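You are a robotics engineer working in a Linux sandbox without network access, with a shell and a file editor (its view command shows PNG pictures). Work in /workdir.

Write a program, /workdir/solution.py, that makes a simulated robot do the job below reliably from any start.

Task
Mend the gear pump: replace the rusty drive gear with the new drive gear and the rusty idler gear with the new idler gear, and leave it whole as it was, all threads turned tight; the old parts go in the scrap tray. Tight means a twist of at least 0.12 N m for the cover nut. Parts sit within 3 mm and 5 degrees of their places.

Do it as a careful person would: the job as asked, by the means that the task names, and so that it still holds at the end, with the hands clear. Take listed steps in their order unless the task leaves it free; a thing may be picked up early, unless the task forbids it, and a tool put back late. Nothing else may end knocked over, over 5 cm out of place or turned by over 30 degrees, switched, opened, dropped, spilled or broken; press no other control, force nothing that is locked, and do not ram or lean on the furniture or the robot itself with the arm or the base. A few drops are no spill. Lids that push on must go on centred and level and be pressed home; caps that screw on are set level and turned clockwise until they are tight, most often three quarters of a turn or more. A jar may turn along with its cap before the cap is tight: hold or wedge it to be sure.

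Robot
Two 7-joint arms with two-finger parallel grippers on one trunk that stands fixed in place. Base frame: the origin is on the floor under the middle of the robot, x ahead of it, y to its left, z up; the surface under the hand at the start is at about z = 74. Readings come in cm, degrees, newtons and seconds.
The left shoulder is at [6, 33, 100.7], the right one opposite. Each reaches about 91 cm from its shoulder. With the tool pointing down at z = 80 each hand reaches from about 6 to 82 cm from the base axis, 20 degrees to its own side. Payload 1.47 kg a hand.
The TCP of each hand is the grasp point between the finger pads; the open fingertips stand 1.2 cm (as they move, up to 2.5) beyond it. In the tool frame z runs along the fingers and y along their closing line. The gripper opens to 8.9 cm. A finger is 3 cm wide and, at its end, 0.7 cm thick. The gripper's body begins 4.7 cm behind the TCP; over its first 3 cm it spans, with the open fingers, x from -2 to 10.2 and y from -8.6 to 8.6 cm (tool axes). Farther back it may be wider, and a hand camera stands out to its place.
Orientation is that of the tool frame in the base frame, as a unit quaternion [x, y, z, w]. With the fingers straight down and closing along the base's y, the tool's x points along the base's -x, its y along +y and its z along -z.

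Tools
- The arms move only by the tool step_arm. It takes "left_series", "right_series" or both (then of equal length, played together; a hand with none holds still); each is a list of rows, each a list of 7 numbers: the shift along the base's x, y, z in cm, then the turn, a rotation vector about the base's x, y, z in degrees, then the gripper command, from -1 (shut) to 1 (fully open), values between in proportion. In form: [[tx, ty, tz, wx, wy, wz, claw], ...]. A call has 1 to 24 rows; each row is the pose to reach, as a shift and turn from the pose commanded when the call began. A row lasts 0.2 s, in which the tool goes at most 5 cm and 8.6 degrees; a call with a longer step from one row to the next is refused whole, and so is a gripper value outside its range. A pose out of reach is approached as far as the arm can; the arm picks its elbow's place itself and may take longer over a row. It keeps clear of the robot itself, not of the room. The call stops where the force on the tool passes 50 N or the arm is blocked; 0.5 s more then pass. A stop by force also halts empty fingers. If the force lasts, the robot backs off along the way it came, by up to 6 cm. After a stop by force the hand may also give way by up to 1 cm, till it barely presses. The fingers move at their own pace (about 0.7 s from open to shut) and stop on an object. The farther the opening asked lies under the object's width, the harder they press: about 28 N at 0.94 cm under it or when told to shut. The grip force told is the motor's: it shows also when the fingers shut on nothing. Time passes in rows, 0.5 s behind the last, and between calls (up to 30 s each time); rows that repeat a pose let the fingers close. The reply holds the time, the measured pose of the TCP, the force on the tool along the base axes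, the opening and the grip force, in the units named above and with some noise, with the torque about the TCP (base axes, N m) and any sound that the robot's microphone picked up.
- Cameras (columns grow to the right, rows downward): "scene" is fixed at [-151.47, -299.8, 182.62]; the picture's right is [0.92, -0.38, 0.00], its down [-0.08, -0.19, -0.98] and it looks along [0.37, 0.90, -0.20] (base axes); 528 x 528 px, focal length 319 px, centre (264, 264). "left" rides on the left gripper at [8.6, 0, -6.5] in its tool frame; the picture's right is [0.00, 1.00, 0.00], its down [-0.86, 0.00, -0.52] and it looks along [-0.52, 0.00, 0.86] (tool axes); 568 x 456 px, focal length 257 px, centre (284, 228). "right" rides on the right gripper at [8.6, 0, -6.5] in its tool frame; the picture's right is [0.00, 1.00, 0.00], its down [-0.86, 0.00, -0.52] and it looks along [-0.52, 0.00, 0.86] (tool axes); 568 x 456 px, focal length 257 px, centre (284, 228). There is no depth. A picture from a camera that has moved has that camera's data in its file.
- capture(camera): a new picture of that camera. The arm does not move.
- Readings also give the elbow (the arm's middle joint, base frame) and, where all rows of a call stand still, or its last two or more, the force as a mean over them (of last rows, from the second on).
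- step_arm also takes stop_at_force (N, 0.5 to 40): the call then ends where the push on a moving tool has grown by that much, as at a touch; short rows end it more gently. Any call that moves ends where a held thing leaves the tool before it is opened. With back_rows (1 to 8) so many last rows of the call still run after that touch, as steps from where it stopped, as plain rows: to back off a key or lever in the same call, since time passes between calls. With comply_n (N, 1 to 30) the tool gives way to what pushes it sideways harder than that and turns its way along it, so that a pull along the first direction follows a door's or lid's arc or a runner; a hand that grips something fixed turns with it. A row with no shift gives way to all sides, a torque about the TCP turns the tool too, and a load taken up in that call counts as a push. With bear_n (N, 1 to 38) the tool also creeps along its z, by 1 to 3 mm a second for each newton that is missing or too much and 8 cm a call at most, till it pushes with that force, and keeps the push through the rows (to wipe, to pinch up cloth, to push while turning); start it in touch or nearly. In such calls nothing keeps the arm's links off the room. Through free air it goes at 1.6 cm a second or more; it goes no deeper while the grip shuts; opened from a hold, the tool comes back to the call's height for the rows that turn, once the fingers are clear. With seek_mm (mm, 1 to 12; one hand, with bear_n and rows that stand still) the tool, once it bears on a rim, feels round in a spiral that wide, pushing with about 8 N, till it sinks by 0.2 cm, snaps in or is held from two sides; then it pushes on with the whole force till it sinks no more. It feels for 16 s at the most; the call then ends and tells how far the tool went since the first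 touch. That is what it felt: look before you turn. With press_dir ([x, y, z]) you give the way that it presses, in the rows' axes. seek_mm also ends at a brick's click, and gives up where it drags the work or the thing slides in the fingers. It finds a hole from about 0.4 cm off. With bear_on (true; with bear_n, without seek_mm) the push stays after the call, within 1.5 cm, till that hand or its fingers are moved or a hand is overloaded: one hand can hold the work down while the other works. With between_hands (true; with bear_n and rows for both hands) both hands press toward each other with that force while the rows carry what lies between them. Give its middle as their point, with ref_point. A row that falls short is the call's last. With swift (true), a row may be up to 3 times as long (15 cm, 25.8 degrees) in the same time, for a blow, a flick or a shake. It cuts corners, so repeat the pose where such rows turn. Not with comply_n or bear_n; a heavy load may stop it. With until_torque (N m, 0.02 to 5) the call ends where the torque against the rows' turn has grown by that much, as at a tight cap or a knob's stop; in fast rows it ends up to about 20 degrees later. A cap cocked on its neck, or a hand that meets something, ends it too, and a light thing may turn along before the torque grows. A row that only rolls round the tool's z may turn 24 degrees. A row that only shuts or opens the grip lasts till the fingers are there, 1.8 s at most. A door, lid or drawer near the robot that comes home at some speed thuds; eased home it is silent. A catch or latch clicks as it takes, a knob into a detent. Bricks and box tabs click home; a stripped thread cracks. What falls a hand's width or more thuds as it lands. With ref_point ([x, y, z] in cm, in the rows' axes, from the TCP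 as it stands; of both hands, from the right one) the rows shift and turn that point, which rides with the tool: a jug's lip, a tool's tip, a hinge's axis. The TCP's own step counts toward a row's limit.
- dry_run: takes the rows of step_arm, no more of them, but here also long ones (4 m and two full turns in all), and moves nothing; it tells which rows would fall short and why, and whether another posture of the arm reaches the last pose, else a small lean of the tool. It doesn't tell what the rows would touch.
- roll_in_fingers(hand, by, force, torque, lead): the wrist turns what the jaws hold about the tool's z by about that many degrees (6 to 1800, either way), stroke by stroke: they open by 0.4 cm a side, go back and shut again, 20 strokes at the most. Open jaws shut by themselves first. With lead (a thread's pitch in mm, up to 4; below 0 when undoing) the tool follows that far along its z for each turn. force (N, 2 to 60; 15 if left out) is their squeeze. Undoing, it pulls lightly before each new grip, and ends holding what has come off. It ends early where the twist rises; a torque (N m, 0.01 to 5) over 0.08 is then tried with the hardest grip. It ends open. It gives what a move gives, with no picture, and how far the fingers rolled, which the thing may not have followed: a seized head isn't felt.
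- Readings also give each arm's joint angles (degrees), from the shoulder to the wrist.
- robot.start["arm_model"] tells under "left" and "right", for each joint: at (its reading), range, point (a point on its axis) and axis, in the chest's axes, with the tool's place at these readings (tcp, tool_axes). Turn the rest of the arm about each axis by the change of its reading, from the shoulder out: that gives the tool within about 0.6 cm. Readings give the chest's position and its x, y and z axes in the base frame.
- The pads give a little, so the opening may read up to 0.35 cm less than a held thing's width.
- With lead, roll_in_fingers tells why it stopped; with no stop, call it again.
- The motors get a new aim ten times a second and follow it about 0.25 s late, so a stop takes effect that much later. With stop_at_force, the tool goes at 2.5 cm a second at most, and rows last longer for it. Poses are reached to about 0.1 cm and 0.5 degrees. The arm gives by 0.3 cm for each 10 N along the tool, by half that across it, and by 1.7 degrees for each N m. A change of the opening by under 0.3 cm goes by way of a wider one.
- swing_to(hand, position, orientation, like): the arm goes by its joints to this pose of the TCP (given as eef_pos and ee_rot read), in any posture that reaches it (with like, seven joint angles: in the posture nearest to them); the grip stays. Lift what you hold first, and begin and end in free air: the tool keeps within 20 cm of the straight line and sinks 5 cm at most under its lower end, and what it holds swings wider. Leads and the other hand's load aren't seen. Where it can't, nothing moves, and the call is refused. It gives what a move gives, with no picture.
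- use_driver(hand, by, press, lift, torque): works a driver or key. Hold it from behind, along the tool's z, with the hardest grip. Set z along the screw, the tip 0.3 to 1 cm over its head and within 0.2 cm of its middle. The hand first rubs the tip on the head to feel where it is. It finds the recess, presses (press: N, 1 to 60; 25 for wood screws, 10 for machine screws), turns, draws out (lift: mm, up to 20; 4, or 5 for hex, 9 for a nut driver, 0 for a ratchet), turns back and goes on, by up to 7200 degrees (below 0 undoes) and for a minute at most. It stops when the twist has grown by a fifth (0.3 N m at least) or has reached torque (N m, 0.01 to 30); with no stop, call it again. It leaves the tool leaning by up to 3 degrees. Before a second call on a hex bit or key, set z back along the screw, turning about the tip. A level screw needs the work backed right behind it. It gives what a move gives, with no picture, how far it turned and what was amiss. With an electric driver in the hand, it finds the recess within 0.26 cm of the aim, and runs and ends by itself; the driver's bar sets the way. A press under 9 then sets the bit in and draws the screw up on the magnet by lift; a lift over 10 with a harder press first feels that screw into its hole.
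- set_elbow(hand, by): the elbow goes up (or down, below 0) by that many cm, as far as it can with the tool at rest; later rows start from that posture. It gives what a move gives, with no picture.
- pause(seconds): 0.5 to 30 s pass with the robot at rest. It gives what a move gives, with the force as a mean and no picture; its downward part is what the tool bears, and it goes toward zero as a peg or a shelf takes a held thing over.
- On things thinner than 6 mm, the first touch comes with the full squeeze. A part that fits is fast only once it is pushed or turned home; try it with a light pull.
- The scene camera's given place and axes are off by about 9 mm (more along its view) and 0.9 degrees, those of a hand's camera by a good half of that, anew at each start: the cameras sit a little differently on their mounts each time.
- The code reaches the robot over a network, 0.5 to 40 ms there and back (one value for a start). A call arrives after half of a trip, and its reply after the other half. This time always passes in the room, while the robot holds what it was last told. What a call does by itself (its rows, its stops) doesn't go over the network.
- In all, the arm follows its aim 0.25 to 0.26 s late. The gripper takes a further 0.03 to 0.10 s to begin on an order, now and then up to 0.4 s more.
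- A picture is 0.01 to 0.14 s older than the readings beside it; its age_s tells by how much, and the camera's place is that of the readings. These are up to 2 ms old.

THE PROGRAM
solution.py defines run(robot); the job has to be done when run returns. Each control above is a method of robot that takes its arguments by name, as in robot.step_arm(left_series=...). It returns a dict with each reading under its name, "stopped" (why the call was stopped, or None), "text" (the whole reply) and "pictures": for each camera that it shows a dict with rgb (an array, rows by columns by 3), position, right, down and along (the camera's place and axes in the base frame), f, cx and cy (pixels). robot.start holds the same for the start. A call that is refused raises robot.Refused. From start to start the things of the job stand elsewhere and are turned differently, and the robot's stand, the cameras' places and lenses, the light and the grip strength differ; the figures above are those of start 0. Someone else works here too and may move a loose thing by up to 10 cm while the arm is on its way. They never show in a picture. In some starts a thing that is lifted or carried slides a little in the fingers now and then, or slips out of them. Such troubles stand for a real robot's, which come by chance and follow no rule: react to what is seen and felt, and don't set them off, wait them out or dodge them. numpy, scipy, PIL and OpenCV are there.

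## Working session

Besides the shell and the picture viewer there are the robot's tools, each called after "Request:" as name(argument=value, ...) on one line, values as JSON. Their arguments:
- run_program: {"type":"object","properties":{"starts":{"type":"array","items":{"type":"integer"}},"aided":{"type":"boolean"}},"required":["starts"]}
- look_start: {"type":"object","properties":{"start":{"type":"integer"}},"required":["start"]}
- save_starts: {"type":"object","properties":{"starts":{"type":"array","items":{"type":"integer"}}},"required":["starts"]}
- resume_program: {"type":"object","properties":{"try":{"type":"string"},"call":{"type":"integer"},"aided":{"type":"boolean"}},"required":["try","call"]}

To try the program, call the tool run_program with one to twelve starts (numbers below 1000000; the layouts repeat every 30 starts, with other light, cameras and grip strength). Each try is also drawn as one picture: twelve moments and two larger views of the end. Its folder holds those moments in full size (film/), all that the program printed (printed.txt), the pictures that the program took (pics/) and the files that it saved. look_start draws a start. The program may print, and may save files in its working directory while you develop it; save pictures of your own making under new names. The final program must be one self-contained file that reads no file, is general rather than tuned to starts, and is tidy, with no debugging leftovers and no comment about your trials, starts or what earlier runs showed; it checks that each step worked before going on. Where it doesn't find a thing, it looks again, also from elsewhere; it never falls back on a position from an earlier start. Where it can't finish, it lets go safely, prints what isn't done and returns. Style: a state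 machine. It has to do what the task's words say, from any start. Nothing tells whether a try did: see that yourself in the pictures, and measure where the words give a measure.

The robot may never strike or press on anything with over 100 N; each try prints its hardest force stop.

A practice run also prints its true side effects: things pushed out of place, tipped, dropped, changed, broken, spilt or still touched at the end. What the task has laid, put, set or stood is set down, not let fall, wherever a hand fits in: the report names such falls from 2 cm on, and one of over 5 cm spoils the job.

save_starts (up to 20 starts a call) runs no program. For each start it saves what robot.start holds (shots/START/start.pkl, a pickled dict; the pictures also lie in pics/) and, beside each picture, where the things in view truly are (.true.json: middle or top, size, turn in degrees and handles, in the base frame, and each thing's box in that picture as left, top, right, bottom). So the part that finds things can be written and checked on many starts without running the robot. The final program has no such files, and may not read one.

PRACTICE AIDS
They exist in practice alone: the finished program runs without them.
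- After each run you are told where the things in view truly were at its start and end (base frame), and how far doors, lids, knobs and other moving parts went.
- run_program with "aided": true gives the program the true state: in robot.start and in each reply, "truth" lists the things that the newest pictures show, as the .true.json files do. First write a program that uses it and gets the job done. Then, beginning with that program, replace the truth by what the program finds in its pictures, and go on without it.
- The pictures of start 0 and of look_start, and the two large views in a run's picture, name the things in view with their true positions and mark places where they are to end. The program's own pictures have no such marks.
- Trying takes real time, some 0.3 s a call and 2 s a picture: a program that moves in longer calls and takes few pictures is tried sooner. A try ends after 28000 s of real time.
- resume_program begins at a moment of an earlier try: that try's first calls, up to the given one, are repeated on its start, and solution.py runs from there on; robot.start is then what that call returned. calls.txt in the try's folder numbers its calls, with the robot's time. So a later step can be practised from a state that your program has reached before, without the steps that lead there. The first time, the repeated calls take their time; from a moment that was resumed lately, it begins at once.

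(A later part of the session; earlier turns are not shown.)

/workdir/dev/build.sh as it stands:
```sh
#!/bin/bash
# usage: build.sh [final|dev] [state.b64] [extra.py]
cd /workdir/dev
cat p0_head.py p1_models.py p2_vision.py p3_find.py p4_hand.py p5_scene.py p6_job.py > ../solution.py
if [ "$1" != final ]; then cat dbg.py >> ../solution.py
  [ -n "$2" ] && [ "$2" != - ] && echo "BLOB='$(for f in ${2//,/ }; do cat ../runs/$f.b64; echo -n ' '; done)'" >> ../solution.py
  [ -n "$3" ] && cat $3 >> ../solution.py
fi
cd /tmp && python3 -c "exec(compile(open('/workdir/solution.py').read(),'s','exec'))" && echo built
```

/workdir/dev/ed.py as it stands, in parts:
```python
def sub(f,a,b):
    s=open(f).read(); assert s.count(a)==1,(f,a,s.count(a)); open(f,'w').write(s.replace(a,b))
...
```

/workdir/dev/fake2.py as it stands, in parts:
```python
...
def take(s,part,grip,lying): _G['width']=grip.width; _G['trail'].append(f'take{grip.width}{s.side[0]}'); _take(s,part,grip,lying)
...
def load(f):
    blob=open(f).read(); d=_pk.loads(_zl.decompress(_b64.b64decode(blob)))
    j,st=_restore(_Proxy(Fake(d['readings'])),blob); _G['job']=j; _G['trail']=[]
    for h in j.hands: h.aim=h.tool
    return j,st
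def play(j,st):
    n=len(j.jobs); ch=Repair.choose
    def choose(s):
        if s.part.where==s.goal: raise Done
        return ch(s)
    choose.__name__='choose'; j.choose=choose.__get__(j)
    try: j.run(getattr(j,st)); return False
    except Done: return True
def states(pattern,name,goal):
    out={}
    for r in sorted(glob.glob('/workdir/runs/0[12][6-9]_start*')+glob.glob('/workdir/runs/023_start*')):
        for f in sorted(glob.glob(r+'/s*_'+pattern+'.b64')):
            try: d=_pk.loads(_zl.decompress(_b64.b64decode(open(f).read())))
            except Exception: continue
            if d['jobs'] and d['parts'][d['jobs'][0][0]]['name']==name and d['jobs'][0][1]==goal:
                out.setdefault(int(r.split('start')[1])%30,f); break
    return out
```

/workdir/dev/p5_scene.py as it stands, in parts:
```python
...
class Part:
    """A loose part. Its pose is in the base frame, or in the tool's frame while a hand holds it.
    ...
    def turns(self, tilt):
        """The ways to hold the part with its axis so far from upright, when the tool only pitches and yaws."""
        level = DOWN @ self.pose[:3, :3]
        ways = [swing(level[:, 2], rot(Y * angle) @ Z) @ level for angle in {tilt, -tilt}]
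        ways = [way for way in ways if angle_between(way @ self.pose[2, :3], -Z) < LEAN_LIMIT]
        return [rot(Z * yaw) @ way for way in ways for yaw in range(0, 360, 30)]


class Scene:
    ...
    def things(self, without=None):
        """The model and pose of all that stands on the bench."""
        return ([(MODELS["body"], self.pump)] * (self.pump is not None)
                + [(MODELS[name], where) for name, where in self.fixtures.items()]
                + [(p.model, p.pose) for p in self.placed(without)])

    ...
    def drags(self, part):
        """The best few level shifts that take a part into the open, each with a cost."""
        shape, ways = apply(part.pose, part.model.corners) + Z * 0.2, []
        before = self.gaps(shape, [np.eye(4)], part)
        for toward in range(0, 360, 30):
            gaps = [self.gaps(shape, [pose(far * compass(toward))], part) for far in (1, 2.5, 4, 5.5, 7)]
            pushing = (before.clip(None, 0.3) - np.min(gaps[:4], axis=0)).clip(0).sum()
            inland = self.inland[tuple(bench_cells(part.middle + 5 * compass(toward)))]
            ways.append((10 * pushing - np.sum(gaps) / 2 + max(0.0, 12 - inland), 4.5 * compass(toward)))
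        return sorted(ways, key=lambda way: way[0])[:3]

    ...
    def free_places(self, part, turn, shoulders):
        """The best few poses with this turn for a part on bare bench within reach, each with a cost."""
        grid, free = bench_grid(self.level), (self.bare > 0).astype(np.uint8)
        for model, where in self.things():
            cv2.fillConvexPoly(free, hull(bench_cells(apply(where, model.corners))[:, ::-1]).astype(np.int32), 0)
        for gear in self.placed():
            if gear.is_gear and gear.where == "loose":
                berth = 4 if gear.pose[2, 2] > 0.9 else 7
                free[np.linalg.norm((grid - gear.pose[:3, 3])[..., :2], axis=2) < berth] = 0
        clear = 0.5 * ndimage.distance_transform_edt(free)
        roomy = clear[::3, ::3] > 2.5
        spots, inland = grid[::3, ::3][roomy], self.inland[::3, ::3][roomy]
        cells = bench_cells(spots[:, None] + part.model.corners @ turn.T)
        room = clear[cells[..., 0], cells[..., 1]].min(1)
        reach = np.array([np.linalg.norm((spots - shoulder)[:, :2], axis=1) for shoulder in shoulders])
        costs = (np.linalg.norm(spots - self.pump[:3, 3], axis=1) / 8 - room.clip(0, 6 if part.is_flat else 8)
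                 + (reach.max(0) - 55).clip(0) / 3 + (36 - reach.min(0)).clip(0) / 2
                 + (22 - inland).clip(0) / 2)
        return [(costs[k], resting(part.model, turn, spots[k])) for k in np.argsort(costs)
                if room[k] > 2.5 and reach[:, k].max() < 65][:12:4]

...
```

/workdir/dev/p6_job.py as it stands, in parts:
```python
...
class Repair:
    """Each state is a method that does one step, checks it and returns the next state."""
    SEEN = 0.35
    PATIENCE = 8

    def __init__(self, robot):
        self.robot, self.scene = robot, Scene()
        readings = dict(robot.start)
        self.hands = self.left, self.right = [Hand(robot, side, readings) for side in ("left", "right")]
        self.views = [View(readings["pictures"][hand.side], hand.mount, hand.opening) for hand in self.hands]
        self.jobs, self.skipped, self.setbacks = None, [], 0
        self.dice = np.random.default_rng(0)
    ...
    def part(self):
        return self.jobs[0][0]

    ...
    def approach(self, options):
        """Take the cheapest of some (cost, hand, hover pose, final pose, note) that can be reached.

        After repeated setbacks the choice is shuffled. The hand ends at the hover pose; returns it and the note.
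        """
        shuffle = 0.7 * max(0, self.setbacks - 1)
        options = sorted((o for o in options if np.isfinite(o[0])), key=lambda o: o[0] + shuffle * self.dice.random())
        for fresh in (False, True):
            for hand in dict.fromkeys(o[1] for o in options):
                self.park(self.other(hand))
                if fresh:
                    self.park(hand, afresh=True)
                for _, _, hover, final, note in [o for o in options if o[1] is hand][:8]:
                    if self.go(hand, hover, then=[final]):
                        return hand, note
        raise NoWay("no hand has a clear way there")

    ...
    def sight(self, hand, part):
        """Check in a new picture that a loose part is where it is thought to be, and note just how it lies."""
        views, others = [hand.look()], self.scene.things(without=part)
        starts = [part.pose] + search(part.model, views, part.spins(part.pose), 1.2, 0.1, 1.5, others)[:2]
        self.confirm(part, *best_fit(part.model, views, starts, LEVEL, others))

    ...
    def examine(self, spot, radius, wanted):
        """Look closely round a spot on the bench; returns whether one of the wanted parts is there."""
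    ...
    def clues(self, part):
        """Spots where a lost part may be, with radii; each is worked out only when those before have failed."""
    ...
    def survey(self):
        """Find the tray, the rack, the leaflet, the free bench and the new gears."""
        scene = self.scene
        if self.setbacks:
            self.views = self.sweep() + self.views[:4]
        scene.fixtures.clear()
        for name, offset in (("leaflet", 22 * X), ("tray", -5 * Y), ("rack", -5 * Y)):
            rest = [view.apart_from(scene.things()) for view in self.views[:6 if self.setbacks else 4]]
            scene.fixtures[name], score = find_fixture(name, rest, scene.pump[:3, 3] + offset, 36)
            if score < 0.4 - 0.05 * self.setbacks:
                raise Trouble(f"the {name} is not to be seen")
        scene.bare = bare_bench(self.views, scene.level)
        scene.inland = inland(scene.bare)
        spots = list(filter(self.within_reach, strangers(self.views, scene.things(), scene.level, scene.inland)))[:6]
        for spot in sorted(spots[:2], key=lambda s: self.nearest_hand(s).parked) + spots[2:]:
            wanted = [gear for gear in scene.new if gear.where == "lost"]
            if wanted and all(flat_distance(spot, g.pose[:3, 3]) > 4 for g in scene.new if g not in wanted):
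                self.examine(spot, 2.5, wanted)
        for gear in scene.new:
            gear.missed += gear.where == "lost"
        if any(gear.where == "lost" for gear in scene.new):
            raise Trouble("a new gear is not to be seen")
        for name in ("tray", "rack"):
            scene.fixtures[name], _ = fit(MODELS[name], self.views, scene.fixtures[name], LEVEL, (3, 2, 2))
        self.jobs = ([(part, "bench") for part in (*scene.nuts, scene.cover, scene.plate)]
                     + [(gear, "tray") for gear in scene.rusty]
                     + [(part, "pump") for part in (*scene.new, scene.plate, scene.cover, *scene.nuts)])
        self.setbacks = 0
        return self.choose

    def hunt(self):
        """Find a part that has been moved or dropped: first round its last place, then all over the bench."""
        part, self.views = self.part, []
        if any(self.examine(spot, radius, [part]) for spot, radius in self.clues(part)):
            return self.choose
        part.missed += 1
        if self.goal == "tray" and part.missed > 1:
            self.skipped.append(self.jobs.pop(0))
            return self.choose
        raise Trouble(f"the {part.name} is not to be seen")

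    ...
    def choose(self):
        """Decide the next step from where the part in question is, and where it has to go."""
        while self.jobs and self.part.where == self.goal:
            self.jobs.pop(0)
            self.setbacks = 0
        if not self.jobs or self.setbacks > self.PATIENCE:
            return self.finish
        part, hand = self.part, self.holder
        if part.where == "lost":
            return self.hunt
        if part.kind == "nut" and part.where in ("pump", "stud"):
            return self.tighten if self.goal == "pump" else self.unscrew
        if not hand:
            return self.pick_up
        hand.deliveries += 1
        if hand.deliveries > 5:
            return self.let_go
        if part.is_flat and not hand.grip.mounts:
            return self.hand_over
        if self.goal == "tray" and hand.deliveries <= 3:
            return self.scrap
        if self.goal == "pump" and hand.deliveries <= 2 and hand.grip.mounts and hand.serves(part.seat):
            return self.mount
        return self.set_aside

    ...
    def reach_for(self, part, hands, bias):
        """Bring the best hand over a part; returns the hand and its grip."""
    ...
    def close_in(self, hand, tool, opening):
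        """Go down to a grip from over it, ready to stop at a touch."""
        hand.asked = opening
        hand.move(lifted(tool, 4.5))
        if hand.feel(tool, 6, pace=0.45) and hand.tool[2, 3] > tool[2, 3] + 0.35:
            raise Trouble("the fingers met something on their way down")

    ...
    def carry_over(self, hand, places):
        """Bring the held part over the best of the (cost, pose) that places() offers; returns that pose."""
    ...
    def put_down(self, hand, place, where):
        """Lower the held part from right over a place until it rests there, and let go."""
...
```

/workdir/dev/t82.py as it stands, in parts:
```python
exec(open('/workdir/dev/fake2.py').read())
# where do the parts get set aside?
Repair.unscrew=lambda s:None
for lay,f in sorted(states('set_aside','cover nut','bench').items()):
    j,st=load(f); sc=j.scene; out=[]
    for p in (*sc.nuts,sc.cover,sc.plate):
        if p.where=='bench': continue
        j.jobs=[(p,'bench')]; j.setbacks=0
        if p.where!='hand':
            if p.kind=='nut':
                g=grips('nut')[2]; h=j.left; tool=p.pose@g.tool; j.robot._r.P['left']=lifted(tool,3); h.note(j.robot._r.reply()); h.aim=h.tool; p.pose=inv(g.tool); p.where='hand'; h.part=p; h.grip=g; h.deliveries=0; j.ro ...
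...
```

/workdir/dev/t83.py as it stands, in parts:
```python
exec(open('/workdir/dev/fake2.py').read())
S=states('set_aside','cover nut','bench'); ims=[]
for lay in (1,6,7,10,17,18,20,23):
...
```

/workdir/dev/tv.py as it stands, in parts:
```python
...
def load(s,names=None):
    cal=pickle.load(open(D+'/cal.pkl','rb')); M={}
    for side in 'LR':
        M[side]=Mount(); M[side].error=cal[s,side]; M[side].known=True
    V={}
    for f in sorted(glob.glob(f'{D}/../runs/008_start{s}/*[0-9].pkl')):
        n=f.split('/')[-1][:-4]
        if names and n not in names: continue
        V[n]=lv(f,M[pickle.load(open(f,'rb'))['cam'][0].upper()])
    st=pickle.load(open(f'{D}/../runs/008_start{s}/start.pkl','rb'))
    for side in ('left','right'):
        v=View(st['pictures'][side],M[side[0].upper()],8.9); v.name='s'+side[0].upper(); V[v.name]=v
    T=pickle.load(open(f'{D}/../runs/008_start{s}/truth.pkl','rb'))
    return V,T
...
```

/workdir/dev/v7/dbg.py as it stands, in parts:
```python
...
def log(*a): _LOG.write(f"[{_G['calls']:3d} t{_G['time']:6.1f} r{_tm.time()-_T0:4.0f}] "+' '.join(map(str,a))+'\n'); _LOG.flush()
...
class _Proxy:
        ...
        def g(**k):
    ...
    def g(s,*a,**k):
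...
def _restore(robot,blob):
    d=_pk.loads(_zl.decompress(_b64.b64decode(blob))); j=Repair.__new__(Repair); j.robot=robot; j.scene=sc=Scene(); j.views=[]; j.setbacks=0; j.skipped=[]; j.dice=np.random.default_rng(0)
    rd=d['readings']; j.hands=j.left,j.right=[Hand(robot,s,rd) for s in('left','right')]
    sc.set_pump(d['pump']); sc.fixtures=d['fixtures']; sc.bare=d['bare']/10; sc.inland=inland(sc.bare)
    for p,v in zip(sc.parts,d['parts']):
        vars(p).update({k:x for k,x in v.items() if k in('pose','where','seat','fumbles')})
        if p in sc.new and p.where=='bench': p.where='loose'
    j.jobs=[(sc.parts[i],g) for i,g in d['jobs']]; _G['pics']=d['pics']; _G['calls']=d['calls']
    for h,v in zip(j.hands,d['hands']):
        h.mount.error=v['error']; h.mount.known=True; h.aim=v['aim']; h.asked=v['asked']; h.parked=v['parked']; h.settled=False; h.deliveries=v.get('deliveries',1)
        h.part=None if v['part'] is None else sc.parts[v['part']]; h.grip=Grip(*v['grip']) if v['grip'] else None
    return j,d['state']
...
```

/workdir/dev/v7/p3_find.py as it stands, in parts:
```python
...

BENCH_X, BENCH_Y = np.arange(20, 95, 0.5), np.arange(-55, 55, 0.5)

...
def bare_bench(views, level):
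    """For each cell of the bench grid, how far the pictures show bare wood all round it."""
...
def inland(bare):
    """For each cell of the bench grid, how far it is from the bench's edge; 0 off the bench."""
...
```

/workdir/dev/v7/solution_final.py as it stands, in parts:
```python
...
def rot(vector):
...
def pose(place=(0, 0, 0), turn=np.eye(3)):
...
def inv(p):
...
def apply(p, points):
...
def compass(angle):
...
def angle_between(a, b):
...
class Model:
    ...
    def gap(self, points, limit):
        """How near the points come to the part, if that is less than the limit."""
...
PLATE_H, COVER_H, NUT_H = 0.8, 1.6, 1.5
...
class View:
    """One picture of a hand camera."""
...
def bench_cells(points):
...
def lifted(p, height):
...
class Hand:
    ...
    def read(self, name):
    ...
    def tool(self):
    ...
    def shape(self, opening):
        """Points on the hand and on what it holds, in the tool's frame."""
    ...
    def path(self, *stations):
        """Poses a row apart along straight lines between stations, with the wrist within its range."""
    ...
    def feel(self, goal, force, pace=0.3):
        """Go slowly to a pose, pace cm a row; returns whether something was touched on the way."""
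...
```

View /workdir/v/a.png

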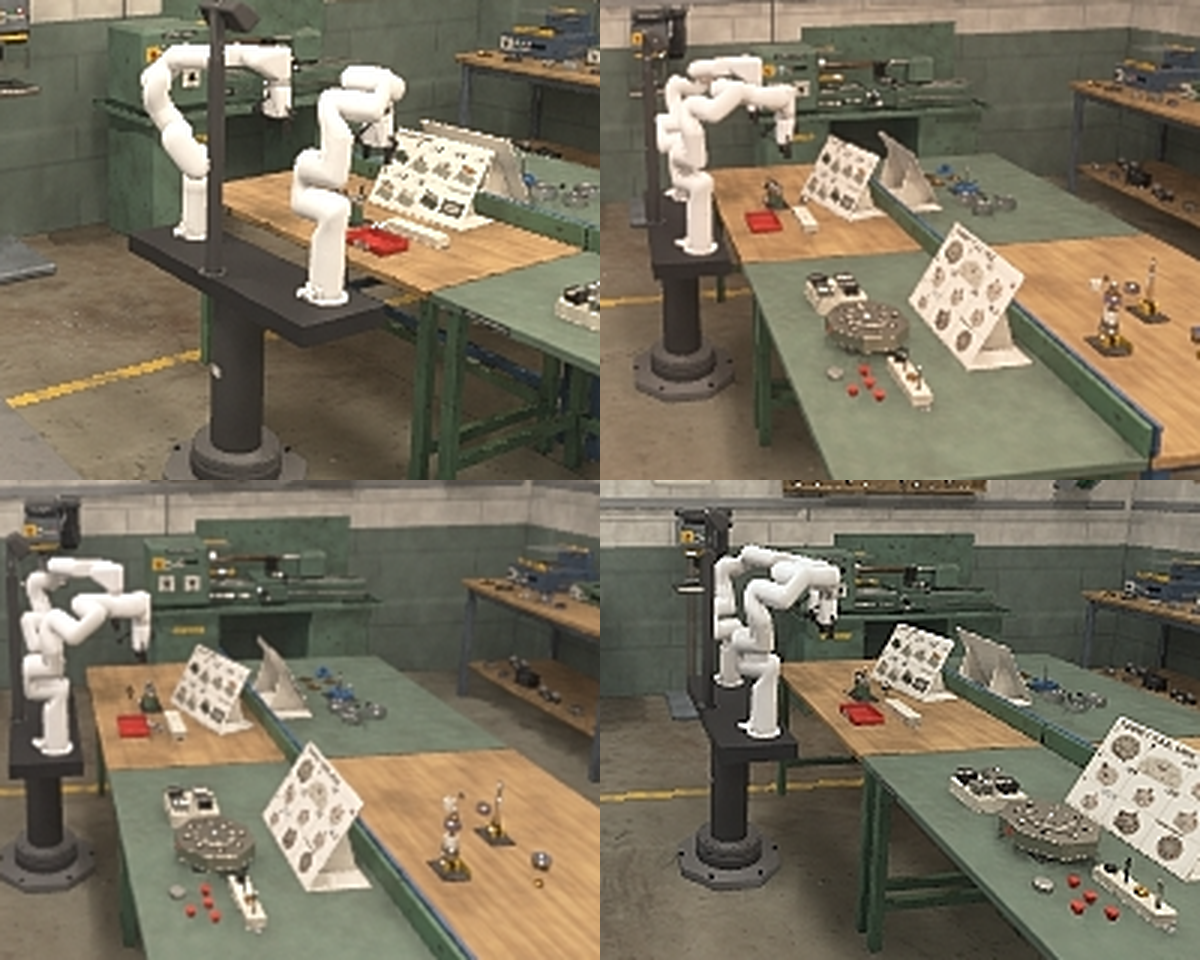

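```bash
cd /workdir/dev; python3 - <<'E'
exec(open('ed.py').read())
sub('p3_find.py',"np.arange(20, 95, 0.5), np.arange(-55, 55, 0.5)","np.arange(20, 95, 0.5), np.arange(-55, 85, 0.5)")
sub('dbg.py',"sc.bare=d['bare']/10; sc.inland=inland(sc.bare)","sc.bare=np.pad(d['bare']/10,((0,0),(0,len(BENCH_Y)-d['bare'].shape[1]))); sc.inland=inland(sc.bare)")
sub('fake2.py',"sorted(glob.glob('/workdir/runs/0[12][6-9]_start*')+glob.glob('/workdir/runs/023_start*'))","sorted(glob.glob('/workdir/runs/0[12][6-9]_start*')+glob.glob('/workdir/runs/023_start*'),reverse=True)")
sub('fake2.py',"    for h in j.hands: h.aim=h.tool\n","""    for h in j.hands: h.aim=h.tool
    run=os.path.dirname(f); c='/tmp/fk/bare_'+os.path.basename(run)+'.npy'
    if not os.path.exists(c):
        vs=[]
        for k in range(1,11):
            v=pickle.load(open(f'{run}/v{k:03d}.pkl','rb')); vs.append(View(v['pic'],getattr(j,v['cam']).mount,v['opening']))
        np.save(c,bare_bench(vs,j.scene.level))
    j.scene.bare=np.load(c); j.scene.inland=inland(j.scene.bare)
""")
E
./build.sh dev; time python3 t82.py; python3 t83.py
```

```text
built
0 [51.  3.] leaf [21. -1.] new [[16, -14], [13, 5]] | nut [1, 18] y180 nut [10, 23] y120 cover [-2, 29] y90 plate [8, 38] y60 []
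1 [61. 19.] leaf [24. -7.] new [[14, 8], [-2, -18]] | nut [-1, 18] y180 nut [-2, 28] y120 cover [-4, 39] y60 plate [8, 24] y0 []
2 [46.  9.] leaf [24. -8.] new [[15, -27], [-2, -21]] | nut [-1, 17] y180 nut [13, 13] y90 cover [7, 25] y60 plate [14, -2] y-0 []
3 [51.  8.] leaf [20. -0.] new [[9, -1], [-11, 3]] | nut [1, 18] y180 nut [11, 16] y90 cover [1, 28] y60 plate [7, 39] y60 []
5 [51. 13.] leaf [ 22. -10.] new [[4, 14], [-13, -10]] | nut [-1, 26] y-150 nut [10, 26] y120 cover [14, 5] y0 plate [1, 37] y60 []
6 [46. 14.] leaf [21. -7.] new [[0, 15], [11, -9]] | nut [10, 23] y180 nut [-1, 29] y120 cover [10, 33] y60 plate [11, 5] y-0 []
7 [56. -1.] leaf [15. -6.] new [[5, 15], [-2, -23]] | nut [-3, 24] y150 nut [5, 32] y120 cover [-3, 39] y120 plate [-12, 15] y-0 []
9 [61.  9.] leaf [13. -1.] new [[2, -26], [-7, -7]] | nut [0, 17] y180 nut [0, 28] y120 cover [-2, 38] y60 plate [-11, 16] y-30 []
10 [51.  9.] leaf [ 17. -15.] new [[-1, -31], [-8, 12]] | nut [5, 17] y180 nut [-2, 25] y120 cover [10, 28] y30 plate [-2, 38] y150 []
11 [56.  3.] leaf [21.  3.] new [[2, 12], [12, -25]] | nut [0, 26] y180 nut [5, 35] y90 cover [-4, 39] y150 plate [9, 21] y30 []
12 [56.  3.] leaf [18.  8.] new [[-10, -1], [12, -6]] | nut [0, 18] y180 nut [5, 27] y90 cover [-3, 35] y120 plate [9, 15] y30 []
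13 [46.  4.] leaf [16. -0.] new [[7, -8], [-10, 4]] | nut [0, 18] y-120 nut [4, 27] y90 cover [13, 33] y60 plate [-3, 34] y150 []
14 [51.  8.] leaf [22. -4.] new [[15, -26], [-12, 2]] | nut [0, 18] y180 nut [11, 16] y90 cover [0, 28] y60 plate [6, 39] y60 []
15 [56.  9.] leaf [23.  6.] new [[13, -10], [-2, -24]] | nut [0, 17] y180 nut [4, 26] y90 cover [-3, 34] y120 plate [12, 14] y30 []
16 [46.  4.] leaf [19.  7.] new [[11, 0], [-7, -5]] | nut [0, 18] y-120 nut [10, 16] y120 cover [0, 28] y60 plate [9, 37] y60 []
17 [61.  3.] leaf [21. 11.] new [[7, 14], [12, 1]] | nut [-2, 24] y180 nut [0, 35] y120 cover [-9, 17] y90 plate [-14, 0] y-0 []
18 [51.  8.] leaf [12.  7.] new [[1, -27], [17, -25]] | nut [0, 18] y180 nut [0, 28] y120 cover [8, 37] y90 plate [6, 22] y-0 []
19 [56.  3.] leaf [24.  9.] new [[14, -1], [-3, -17]] | nut [0, 18] y180 nut [4, 27] y90 cover [-3, 35] y120 plate [12, 17] y-0 []
20 [56. 19.] leaf [16.  9.] new [[-13, -2], [13, -24]] | nut [0, 18] y180 nut [0, 28] y120 cover [-1, 39] y60 plate [8, 15] y30 []
21 [51.  9.] leaf [21.  3.] new [[13, 0], [13, -17]] | nut [1, 17] y180 nut [10, 16] y120 cover [1, 28] y60 plate [7, 38] y60 []
22 [51. -1.] leaf [25. 14.] new [[-10, -7], [-2, -23]] | nut [1, 18] y-120 nut [10, 23] y120 cover [-2, 29] y90 plate [8, 38] y60 []
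23 [51.  9.] leaf [12. 15.] new [[20, -16], [18, -29]] | nut [1, 17] y180 nut [1, 28] y120 cover [1, 38] y60 plate [-8, 23] y-0 []
24 [51.  4.] leaf [21.  1.] new [[11, -10], [-12, -2]] | nut [1, 18] y180 nut [8, 25] y120 cover [-2, 30] y120 plate [10, 13] y30 []
25 [51.  3.] leaf [22. -7.] new [[0, -29], [11, 2]] | nut [1, 18] y180 nut [10, 23] y120 cover [-2, 29] y90 plate [8, 38] y60 []
26 [56.  9.] leaf [23. -2.] new [[16, 2], [2, -22]] | nut [0, 17] y180 nut [4, 26] y90 cover [-3, 34] y120 plate [12, 19] y0 []
28 [46. -1.] leaf [ 11. -10.] new [[0, -29], [-15, -4]] | nut [-1, 18] y-150 nut [10, 21] y60 cover [-1, 29] y90 plate [14, 33] y30 []
29 [51.  9.] leaf [22.  3.] new [[1, -15], [14, -2]] | nut [0, 17] y180 nut [11, 16] y90 cover [0, 28] y60 plate [6, 38] y60 []
real	0m45.479s
user	0m45.338s
sys	0m0.244s
```

View /workdir/v/a.png

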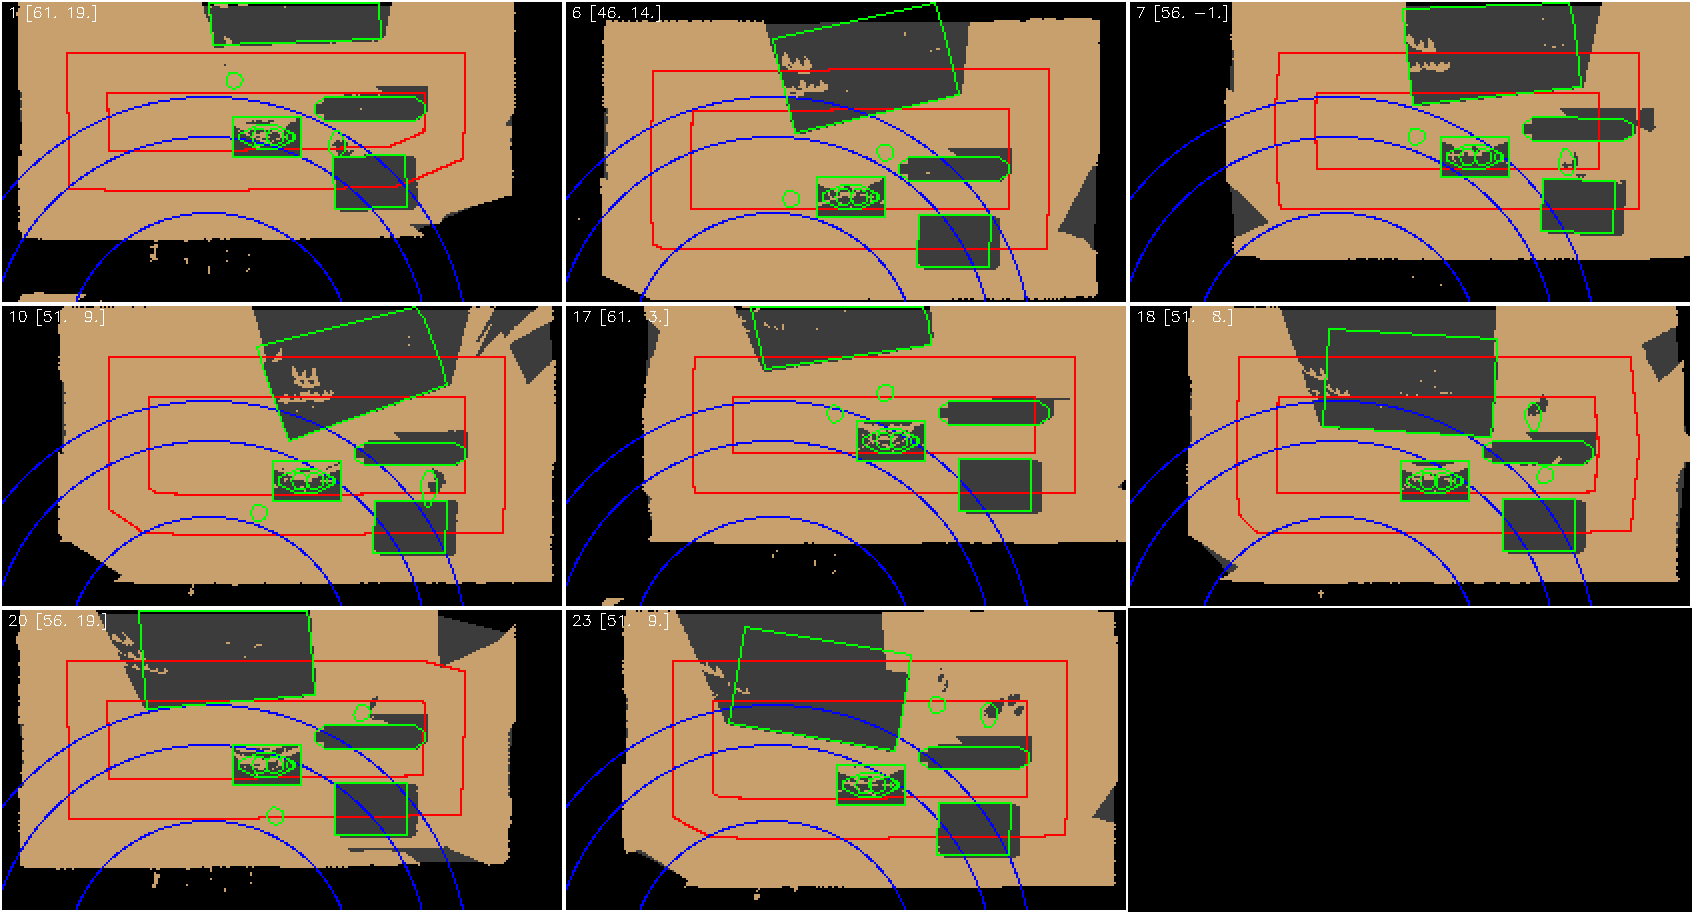

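```bash
cd /workdir/dev; grep -H "cover nut" ../runs/*/log.txt | grep -E "t1[6-8][0-9]" | sed 's/..\/runs\///' | cut -c1-260 | head -20; python3 t80.py; cat x3.py x4.py
```

```text
018_start13/log.txt:[1113 t1631.0 r2470]   REFIT cover nut seated score 0.70 change [ 0.   -0.01 -0.03] [0.  0.  4.7] mid [46.    9.35 83.87] y-163.7 t0.0 TRUE [46.0, 9.3, 83.7] y43.0 t0 | [51.6, 32.0, 74.7] y90.0 t0 0.4s
018_start13/log.txt:[1113 t1631.0 r2470] STATE pick_up cover nut rss 386
018_start13/log.txt:[1117 t1634.9 r2476]   REFIT cover nut  score 0.65 change [ 0.02 -0.01 -0.  ] [ 0.  -0.   3.3] mid [51.58 32.04 74.95] y3.3 t0.2 TRUE [46.0, 9.3, 83.7] y43.0 t0 | [51.6, 32.0, 74.7] y90.0 t0 0.0s
018_start13/log.txt:[1121 t1640.8 r2485] STATE mount cover nut rss 386
018_start13/log.txt:[1125 t1644.8 r2494]   REFIT cover nut held score 0.59 change [-0.03 -0.04 -0.01] [-0.1  0.3 -0. ] mid [46.03 -2.15 88.59] y-59.9 t0.3 TRUE [46.0, 9.3, 83.7] y43.0 t0 | [46.0, -2.2, 88.4] y31.0 t0 0.0s
018_start13/log.txt:[1129 t1650.8 r2505] STATE tighten cover nut rss 386
018_start13/log.txt:[1134 t1654.6 r2511]   REFIT cover nut seated score 0.68 change [ 0.01 -0.01  0.01] [ 0.  -0.   0.1] mid [45.99 -2.25 84.81] y-59.8 t0.0 TRUE [46.0, 9.3, 83.7] y43.0 t0 | [46.0, -2.3, 84.6] y31.0 t0 0.4s
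018_start13/log.txt:[1159 t1725.3 r2648]   REFIT cover nut seated score 0.71 change [-0.   -0.   -0.06] [ 0.  -0.   2.2] mid [45.98 -2.25 83.86] y-75.4 t0.0 TRUE [46.0, 9.3, 83.7] y43.0 t0 | [46.0, -2.3, 83.7] y15.0 t0 0.4s
018_start18/log.txt:[128 t 215.8 r 322]   REFIT cover nut seated score 0.17 change [-0.01  0.01  0.45] [-0.  -0.  14.8] mid [50.96 14.31 84.18] y14.8 t0.0 TRUE [61.5, 9.7, 74.7] y-44.0 t180 | [51.0, 2.7, 83.7] y-90.0 t0 1.0s
018_start18/log.txt:[128 t 215.8 r 323]   REFIT cover nut seated score 0.18 change [-0.01  0.01 -0.27] [-0.  -0.  14.7] mid [50.96 14.31 84.17] y14.8 t0.0 TRUE [61.5, 9.7, 74.7] y-44.0 t180 | [51.0, 2.7, 83.7] y-90.0 t0 1.0s
018_start18/log.txt:[128 t 215.8 r 324]   REFIT cover nut seated score 0.12 change [-0.    0.   -0.39] [-0.   0.  29.3] mid [50.96 14.3  84.74] y29.4 t0.0 TRUE [61.5, 9.7, 74.7] y-44.0 t180 | [51.0, 2.7, 83.7] y-90.0 t0 1.0s
018_start18/log.txt:[152 t 240.8 r 366]   REFIT cover nut seated score 0.17 change [-0.01 -0.    0.2 ] [ 0.  -0.   4.4] mid [50.96 14.29 83.93] y4.4 t0.0 TRUE [61.5, 9.7, 74.7] y-44.0 t180 | [51.0, 2.7, 83.7] y-90.0 t0 0.9s
018_start18/log.txt:[152 t 240.8 r 367]   REFIT cover nut seated score 0.19 change [-0.   -0.01 -0.45] [  0.   -0.  -18.9] mid [50.96 14.29 83.98] y-18.9 t0.0 TRUE [61.5, 9.7, 74.7] y-44.0 t180 | [51.0, 2.7, 83.7] y-90.0 t0 1.0s
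018_start18/log.txt:[152 t 240.8 r 368]   REFIT cover nut seated score 0.15 change [ 0.01 -0.    0.15] [ 0.   0.  -7.7] mid [50.98 14.29 85.28] y-7.6 t0.0 TRUE [61.5, 9.7, 74.7] y-44.0 t180 | [51.0, 2.7, 83.7] y-90.0 t0 0.9s
018_start18/log.txt:[220 t 329.0 r 492]   REFIT cover nut seated score 0.19 change [-0.   -0.   -0.66] [ 0. -0.  0.] mid [50.96 14.3  83.07] y0.1 t0.0 TRUE [61.5, 9.7, 74.7] y-44.0 t180 | [51.0, 2.7, 83.7] y-90.0 t0 1.0s
018_start18/log.txt:[220 t 329.0 r 493]   REFIT cover nut seated score 0.16 change [-0.   -0.   -0.31] [ 0.  0. 12.] mid [50.96 14.29 84.12] y12.1 t0.0 TRUE [61.5, 9.7, 74.7] y-44.0 t180 | [51.0, 2.7, 83.7] y-90.0 t0 1.0s
018_start18/log.txt:[220 t 329.0 r 494]   REFIT cover nut seated score 0.11 change [ 0.01 -0.   -0.53] [ 0.  0. 30.] mid [50.97 14.29 84.6 ] y30.1 t0.0 TRUE [61.5, 9.7, 74.7] y-44.0 t180 | [51.0, 2.7, 83.7] y-90.0 t0 1.0s
018_start18/log.txt:[244 t 359.3 r 535]   REFIT cover nut seated score 0.18 change [0.   0.01 0.25] [-0.  -0.   1.5] mid [50.97 14.3  83.98] y1.6 t0.0 TRUE [61.5, 9.7, 74.7] y-44.0 t180 | [51.0, 2.7, 83.7] y-90.0 t0 1.1s
018_start18/log.txt:[244 t 359.3 r 536]   REFIT cover nut seated score 0.16 change [ 0.01 -0.   -0.3 ] [0.  0.  1.2] mid [50.97 14.29 84.13] y1.3 t0.0 TRUE [61.5, 9.7, 74.7] y-44.0 t180 | [51.0, 2.7, 83.7] y-90.0 t0 1.2s
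018_start18/log.txt:[244 t 359.3 r 537]   REFIT cover nut seated score 0.11 change [-0.    0.   -0.12] [ 0.  -0.   1.2] mid [50.97 14.3  85.01] y1.3 t0.0 TRUE [61.5, 9.7, 74.7] y-44.0 t180 | [51.0, 2.7, 83.7] y-90.0 t0 1.1s
016_start18  set_aside cover nut        N 12/12        from [ 8. 23.] at [-16.   0.] z90 -> [0. 6.] z83.7 t0 d17
017_start0   mount     cover nut        N 7/10         from [10. 22.] at [ 7. 14.] z90 -> [0. 6.] z83.7 t0 d10 | [ 9. 22.] z74.7 t0 d9
018_start12  set_aside cover nut        I ('3', '11')  from [ 0. -6.] at [ 0. -6.] z88 -> [-0. 18.] z74.7 t0 d24 | [16.  0.] z74.7 t0 d17
018_start13  set_aside cover nut        I ('8', '11')  from [ 0. -6.] at [ 0. -6.] z89 -> [-0. 18.] z74.7 t0 d24 | [ 9. 16.] z74.7 t0 d23
018_start13  set_aside cover nut        I ('4', '9')   from [ 9. 16.] at [ 9. 16.] z78 -> [-0. 18.] z74.7 t0 d10 | [ 7. 20.] z74.7 t0 d5
018_start14  set_aside cover nut        I ('1', '8')   from [-0.  6.] at [-0.  6.] z88 -> [ 1. 17.] z74.7 t0 d12 | [11. 16.] z88.3 t0 d15
018_start14  mount     cover nut        I ('0', '9')   from [11. 16.] at [11. 16.] z78 -> [0. 6.] z83.7 t0 d15 | [11. 16.] z74.7 t0 d0
018_start14  mount     cover nut        I ('3', '9')   from [11. 16.] at [11. 16.] z78 -> [0. 6.] z83.7 t0 d15 | [11. 13.] z74.8 t90 d3
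018_start17  set_aside cover nut        I ('3', '8')   from [0. 6.] at [0. 6.] z88 -> [ 8. 18.] z74.8 t90 d14 | [ 0. -6.] z83.7 t0 d12
018_start18  set_aside cover nut        I ('1', '8')   from [0. 6.] at [0. 6.] z88 -> [11.  1.] z74.7 t180 d11 | [ 0. -6.] z83.7 t0 d11
018_start9   set_aside cover nut        I ('6', '8')   from [-0.  6.] at [-0.  6.] z88 -> [-0. 10.] z74.7 t0 d4
023_start20  set_aside cover nut        I ('5', '8')   from [-0.  6.] at [0. 6.] z88 -> [-0. 10.] z74.7 t0 d4 | [ 0. -6.] z83.7 t0 d12
023_start20  set_aside cover nut        I ('1', '10')  from [ 0. -6.] at [ 0. -6.] z88 -> [ 0. 18.] z74.7 t0 d24 | [8. 1.] z74.8 t90 d10
023_start25  mount     cover nut        I ('4', '8')   from [ 1. 18.] at [ 1. 18.] z78 -> [ 1. 12.] z74.7 t0 d6 | [ 9. 22.] z74.7 t0 d10
023_start28  mount     cover nut        I ('0', '8')   from [-0. 19.] at [-0. 19.] z78 -> [ 0. 19.] z74.7 t0 d1 | [10. 22.] z74.7 t0 d11
023_start28  mount     cover nut        I ('4', '7')   from [ 0. 19.] at [ 0. 19.] z78 -> [-0. 13.] z74.7 t0 d6 | [10. 22.] z74.7 t0 d10
026_start101 set_aside cover nut        N 4/16         from [ 4. 28.] at [ 4. 29.] z78 -> [-4. 24.] z74.7 t0 d10 | [ 5. 28.] z74.7 t0 d0
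018_start13  scrap     rusty drive gear I ('3', '12')  from [0. 2.] at [0. 2.] z89 -> [13. -9.] z76.1 t90 d17
018_start13  mount     new drive gear   I ('9', '12')  from [ 15. -14.] at [ 15. -14.] z83 -> [14. -1.] z76.5 t66 d13
018_start14  scrap     rusty drive gear I ('8', '12')  from [0. 2.] at [-0.  2.] z89 -> [-17. -15.] z76.1 t90 d23
018_start9   scrap     rusty drive gear I ('4', '11')  from [0. 2.] at [0. 2.] z89 -> [-13. -11.] z76.1 t90 d19
018_start9   scrap     rusty drive gear I ('5', '9')   from [-13. -12.] at [-13. -12.] z83 -> [ -5. -23.] z76.3 t106 d14
023_start20  mount     new drive gear   I ('5', '6')   from [-13.  -2.] at [-13.  -2.] z83 -> [19.  5.] z76.3 t79 d33
023_start21  mount     new drive gear   I ('2', '7')   from [13. -0.] at [13. -0.] z83 -> [14. -6.] z76.1 t90 d6
023_start26  mount     new drive gear   N 7/7          from [15.  2.] at [1. 2.] z96 -> [21. -3.] z76.0 t107 d21
023_start26  set_aside new drive gear   I ('7', '19')  from [19.  1.] at [19.  1.] z78 -> [ 8. 18.] z76.0 t107 d20
023_start26  set_aside new drive gear   I ('6', '7')   from [ 8. 17.] at [ 8. 17.] z79 -> [ 5. 36.] z76.0 t107 d19
017_start28  pick_up   new idler gear   N ?/13         from [13. 33.] at [16. 35.] z82 -> [21. 31.] z76.0 t65 d6
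017_start28  mount     new idler gear   N 12/24        from [21. 30.] at [12. 17.] z99 -> [20.  6.] z76.3 t66 d13
018_start13  scrap     rusty idler gear I ('4', '10')  from [ 0. -2.] at [ 0. -2.] z88 -> [ -8. -20.] z76.4 t66 d20
018_start13  mount     new idler gear   I ('2', '11')  from [-18.   0.] at [-18.   0.] z83 -> [-21.  -4.] z76.0 t65 d5
018_start13  mount     new idler gear   I ('7', '17')  from [-21.  -4.] at [-21.  -4.] z83 -> [-21.  16.] z76.0 t65 d20
018_start16  scrap     rusty idler gear I ('6', '10')  from [ 0. -2.] at [ 0. -2.] z88 -> [ -9. -15.] z76.5 t126 d16
018_start16  mount     new idler gear   I ('4', '9')   from [-7. -5.] at [-7. -5.] z83 -> [-29.  -7.] z75.6 t73 d22
023_start18  mount     new idler gear   I ('2', '9')   from [-18. -12.] at [-18. -12.] z83 -> [-16. -10.] z76.0 t65 d4
023_start18  mount     new idler gear   I ('0', '8')   from [-15.  -9.] at [-15.  -9.] z83 -> [-14. -15.] z76.1 t90 d6
023_start20  scrap     rusty idler gear I ('1', '11')  from [ 0. -2.] at [ 0. -2.] z89 -> [ 12. -10.] z76.1 t90 d15
023_start21  mount     new idler gear   I ('7', '10')  from [ 12. -17.] at [ 12. -17.] z83 -> [19.  1.] z76.0 t65 d19
023_start25  mount     new idler gear   I ('6', '7')   from [11.  2.] at [11.  3.] z83 -> [20. -6.] z76.1 t90 d13
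023_start25  mount     new idler gear   I ('0', '10')  from [ 1. 31.] at [ 1. 31.] z83 -> [ 3. 28.] z76.0 t65 d3
023_start26  scrap     rusty idler gear I ('10', '14') from [-0. -2.] at [-0. -2.] z89 -> [-23. -13.] z76.0 t65 d26
023_start29  mount     new idler gear   I ('0', '8')   from [14. -2.] at [14. -2.] z83 -> [14. -2.] z77.4 t0 d0
017_start11  mount     pump cover       N 7/7          from [-15.  -0.] at [-0.  0.] z90 -> [-15.  -0.] z75.0 t0 d14
018_start16  set_aside pump cover       I ('7', '10')  from [-0.  0.] at [0. 0.] z89 -> [ 1. 21.] z75.8 t16 d22
023_start21  pick_up   pump cover       N 10/10        from [0. 0.] at [0. 0.] z89 -> [ 0. -0.] z84.8 t7 d0
023_start21  set_aside pump cover       I ('0', '4')   from [-0. -0.] at [-0. -0.] z92 -> [-17.   0.] z75.0 t0 d17
023_start26  pick_up   pump cover       N 10/10        from [ 0. -0.] at [-0. -0.] z88 -> [-0. -0.] z82.4 t0 d0
023_start26  mount     pump cover       I ('6', '7')   from [-15.   2.] at [-15.   2.] z77 -> [-16.  -0.] z75.0 t0 d3
023_start28  set_aside pump cover       I ('1', '13')  from [-0.  0.] at [-0. -0.] z89 -> [-0. -0.] z82.4 t0 d0
023_start28  mount     pump cover       I ('9', '15')  from [-0. 29.] at [-0. 29.] z77 -> [-2. 15.] z75.8 t16 d14
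023_start29  set_aside pump cover       I ('2', '5')   from [-0. -0.] at [-0. -0.] z89 -> [-20.  -0.] z75.0 t176 d20
026_start104 set_aside pump cover       N 14/24        from [-8. 22.] at [-9. 22.] z83 -> [-8. 22.] z75.0 t0 d0
016_start7   mount     wear plate       N 2/2          from [ 0. -0.] at [ 0. -0.] z85 -> [0. 0.] z80.9 t0 d0
017_start11  set_aside wear plate       N 7/7          from [ 0. -0.] at [-11.  16.] z90 -> [-5. 18.] z74.4 t180 d6
018_start13  set_aside wear plate       I ('5', '8')   from [0. 0.] at [0. 0.] z88 -> [-8. -3.] z75.1 t6 d9
018_start13  mount     wear plate       I ('10', '11') from [-9. 14.] at [-9. 14.] z78 -> [-13.  -3.] z74.4 t0 d17
018_start7   set_aside wear plate       I ('0', '7')   from [-0. -0.] at [-0. -0.] z88 -> [ 0. -0.] z83.3 t11 d0
018_start7   set_aside wear plate       I ('7', '12')  from [-0. -0.] at [-0. -0.] z90 -> [-3. 17.] z74.4 t0 d18
018_start9   set_aside wear plate       I ('3', '11')  from [0. 0.] at [-0. -0.] z88 -> [-6. 13.] z74.4 t0 d14
018_start9   set_aside wear plate       I ('8', '10')  from [-6. 13.] at [-6. 13.] z77 -> [-14.  25.] z74.4 t0 d14
023_start21  mount     wear plate       I ('4', '10')  from [-10.  18.] at [-10.  17.] z78 -> [-7. 12.] z74.4 t0 d6
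023_start25  set_aside wear plate       I ('2', '6')   from [-0. -0.] at [-0.  0.] z88 -> [-12.   9.] z75.3 t19 d15
023_start26  set_aside wear plate       I ('4', '7')   from [0. 0.] at [-0.  0.] z88 -> [-7. 13.] z75.0 t9 d14
023_start26  mount     wear plate       I ('2', '9')   from [-10.  20.] at [-10.  20.] z77 -> [-11.  20.] z74.4 t0 d0
023_start29  set_aside wear plate       I ('0', '12')  from [-0. -0.] at [ 0. -0.] z88 -> [-0. -0.] z80.9 t0 d0
026_start101 set_aside wear plate       N 7/7          from [ 0. -0.] at [-13.  20.] z90 -> [-16.  16.] z74.4 t0 d4
026_start103 set_aside wear plate       N 6/9          from [-0.  0.] at [ 6. 14.] z90 -> [ 0. 15.] z74.4 t0 d6
def SCRIPT(j):
    sc=j.scene
    for part in (sc.nuts[0],):
        j.jobs=[(part,'pump')]; j.setbacks=0
        globals()['STOP']=lambda s,n: n=='hunt' or s.setbacks>3
        j.run(j.drag)
def SCRIPT(j):
    global right_way_round
    h=j.holder; c=h.part
    c.pose=c.pose@pose(Z*COVER_H,rot(Y*180))
    h.grip=min([g for g in grips('cover') if not g.mounts],key=lambda g:np.abs(inv(g.tool)-c.pose).sum())
    globals()['STOP']=lambda s,n: s.part.kind!='cover'
    j.hand_over(); j.hand_over()
    h=j.holder; 
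    T=h.posed(np.array([42,12,97.]),h.twist_and_lean(h.aim)[0],leaning(Y,12)); j.park(j.other(h)); j.go(h,T)
    j.let_go()
    j.run(j.choose)
```

```bash
cd /workdir/dev; python3 - <<'E'
exec(open('ed.py').read())
sub('p5_scene.py',"""            inland = self.inland[tuple(bench_cells(part.middle + 5 * compass(toward)))]
            ways.append((10 * pushing - np.sum(gaps) / 2 + max(0.0, 12 - inland), 4.5 * compass(toward)))
""","""            end = part.middle + 5 * compass(toward)
            hemmed_in = sum((12 - model.gap(apply(inv(where), [end]), 12)) ** 2 / 30
                            for model, where in self.things(part) if np.ptp(model.corners) > 15)
            near_edge = max(0.0, 12 - self.inland[tuple(bench_cells(end))])
            ways.append((10 * pushing - np.sum(gaps) / 2 + hemmed_in + near_edge, 4.5 * compass(toward)))
""")
sub('p5_scene.py',"room.clip(0, 6 if part.is_flat else 8)","room.clip(0, 5.5 if part.is_flat else 7)")
sub('p6_job.py',"PATIENCE = 8","PATIENCE = 14")
sub('p6_job.py',"shuffle = 0.7 * max(0, self.setbacks - 1)","shuffle = 0.7 * np.clip(self.setbacks - 1, 0, 7)")
sub('p6_job.py',"if score < 0.4 - 0.05 * self.setbacks:","if score < 0.4 - 0.03 * min(self.setbacks, 5):")
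sub('p6_job.py',"if not self.jobs or self.setbacks > self.PATIENCE:","if not self.jobs or self.setbacks > self.PATIENCE or self.part.missed > 4:")
sub('p6_job.py',"""        if any(self.examine(spot, radius, [part]) for spot, radius in self.clues(part)):
            return self.choose
""","""        if any(self.examine(spot, radius, [part]) for spot, radius in self.clues(part)):
            part.missed = min(part.missed, 2)
            return self.choose
""")
sub('p6_job.py',"gear.missed += gear.where == \"lost\"","gear.missed = min(2, gear.missed + (gear.where == \"lost\"))")
E
cat > x5.py <<'E'
def SCRIPT(j):
    sc=j.scene; part=j.part; _G['state']='script'
    hand,grip=j.reach_for(part,[j.left],lambda h,g,t: 0 if g.mounts and angle_between(g.tool[:3,2],-Z)>29 else np.inf)
    j.sight(hand,part); j.close_in(hand,part.pose@grip.tool,grip.clear); hand.take(part,grip,part.pose); hand.feel(lifted(hand.aim,1),15,pace=.5)
    def places():
        for turn in part.turns(90):
            for c,p in sc.free_places(part,turn,(hand.shoulder,)): yield c,p
    hand.deliveries=1
    place=j.carry_over(hand,places); j.put_down(hand,place,'lost')
    top=part.pose[:3,2].copy(); log('TOP',top)
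    Part.guises=lambda s,p:[p if abs(p[2,2])>.7 or p[:3,2]@top<0 else p@pose(Z*NUT_H,rot(X*180))]
    globals()['STOP']=lambda s,n: s.part is not part or s.setbacks>4
    j.run(j.choose)
E
./build.sh dev; python3 t82.py | grep -E "\[-[0-9][0-9]|\[-[5-9]"; ./build.sh dev 028_start108/s0313_pick_up x5.py
```

```text
built
1 [61. 19.] leaf [24. -7.] new [[14, 8], [-2, -18]] | nut [-1, 16] y180 nut [-2, 25] y120 cover [-4, 36] y60 plate [-10, 19] y-0 []
3 [51.  8.] leaf [20. -0.] new [[9, -1], [-11, 3]] | nut [1, 18] y180 nut [10, 16] y90 cover [5, 27] y60 plate [8, 39] y60 []
5 [51. 13.] leaf [ 22. -10.] new [[4, 14], [-13, -10]] | nut [-2, 25] y180 nut [7, 26] y120 cover [14, 5] y0 plate [1, 35] y90 []
7 [56. -1.] leaf [15. -6.] new [[5, 15], [-2, -23]] | nut [-1, 24] y150 nut [5, 32] y120 cover [-3, 39] y90 plate [-6, 18] y30 []
9 [61.  9.] leaf [13. -1.] new [[2, -26], [-7, -7]] | nut [0, 17] y180 nut [0, 26] y120 cover [-2, 37] y60 plate [-9, 19] y0 []
10 [51.  9.] leaf [ 17. -15.] new [[-1, -31], [-8, 12]] | nut [4, 17] y180 nut [-2, 25] y120 cover [10, 26] y30 plate [-2, 37] y120 []
11 [56.  3.] leaf [21.  3.] new [[2, 12], [12, -25]] | nut [0, 24] y180 nut [0, 33] y120 cover [9, 29] y-0 plate [-9, 20] y0 []
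12 [56.  3.] leaf [18.  8.] new [[-10, -1], [12, -6]] | nut [0, 17] y180 nut [0, 26] y120 cover [5, 35] y60 plate [9, 17] y30 []
13 [46.  4.] leaf [16. -0.] new [[7, -8], [-10, 4]] | nut [0, 16] y-120 nut [0, 25] y120 cover [9, 31] y60 plate [7, 15] y30 []
14 [51.  8.] leaf [22. -4.] new [[15, -26], [-12, 2]] | nut [0, 18] y180 nut [9, 16] y90 cover [5, 27] y60 plate [14, 3] y0 []
16 [46.  4.] leaf [19.  7.] new [[11, 0], [-7, -5]] | nut [0, 16] y-120 nut [10, 15] y90 cover [4, 25] y60 plate [10, 36] y30 []
17 [61.  3.] leaf [21. 11.] new [[7, 14], [12, 1]] | nut [-2, 23] y180 nut [-3, 15] y60 cover [0, 33] y60 plate [-14, 0] y0 []
20 [56. 19.] leaf [16.  9.] new [[-13, -2], [13, -24]] | nut [0, 16] y180 nut [0, 25] y120 cover [0, 36] y60 plate [8, 15] y30 []
22 [51. -1.] leaf [25. 14.] new [[-10, -7], [-2, -23]] | nut [1, 17] y-120 nut [8, 23] y90 cover [-2, 27] y120 plate [10, 38] y60 []
23 [51.  9.] leaf [12. 15.] new [[20, -16], [18, -29]] | nut [1, 17] y180 nut [1, 26] y120 cover [1, 37] y60 plate [-10, 16] y-30 []
24 [51.  4.] leaf [21.  1.] new [[11, -10], [-12, -2]] | nut [1, 16] y180 nut [10, 16] y90 cover [1, 27] y60 plate [8, 36] y60 []
28 [46. -1.] leaf [ 11. -10.] new [[0, -29], [-15, -4]] | nut [-1, 17] y-150 nut [8, 20] y60 cover [-1, 27] y90 plate [16, 26] y30 []
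built
```

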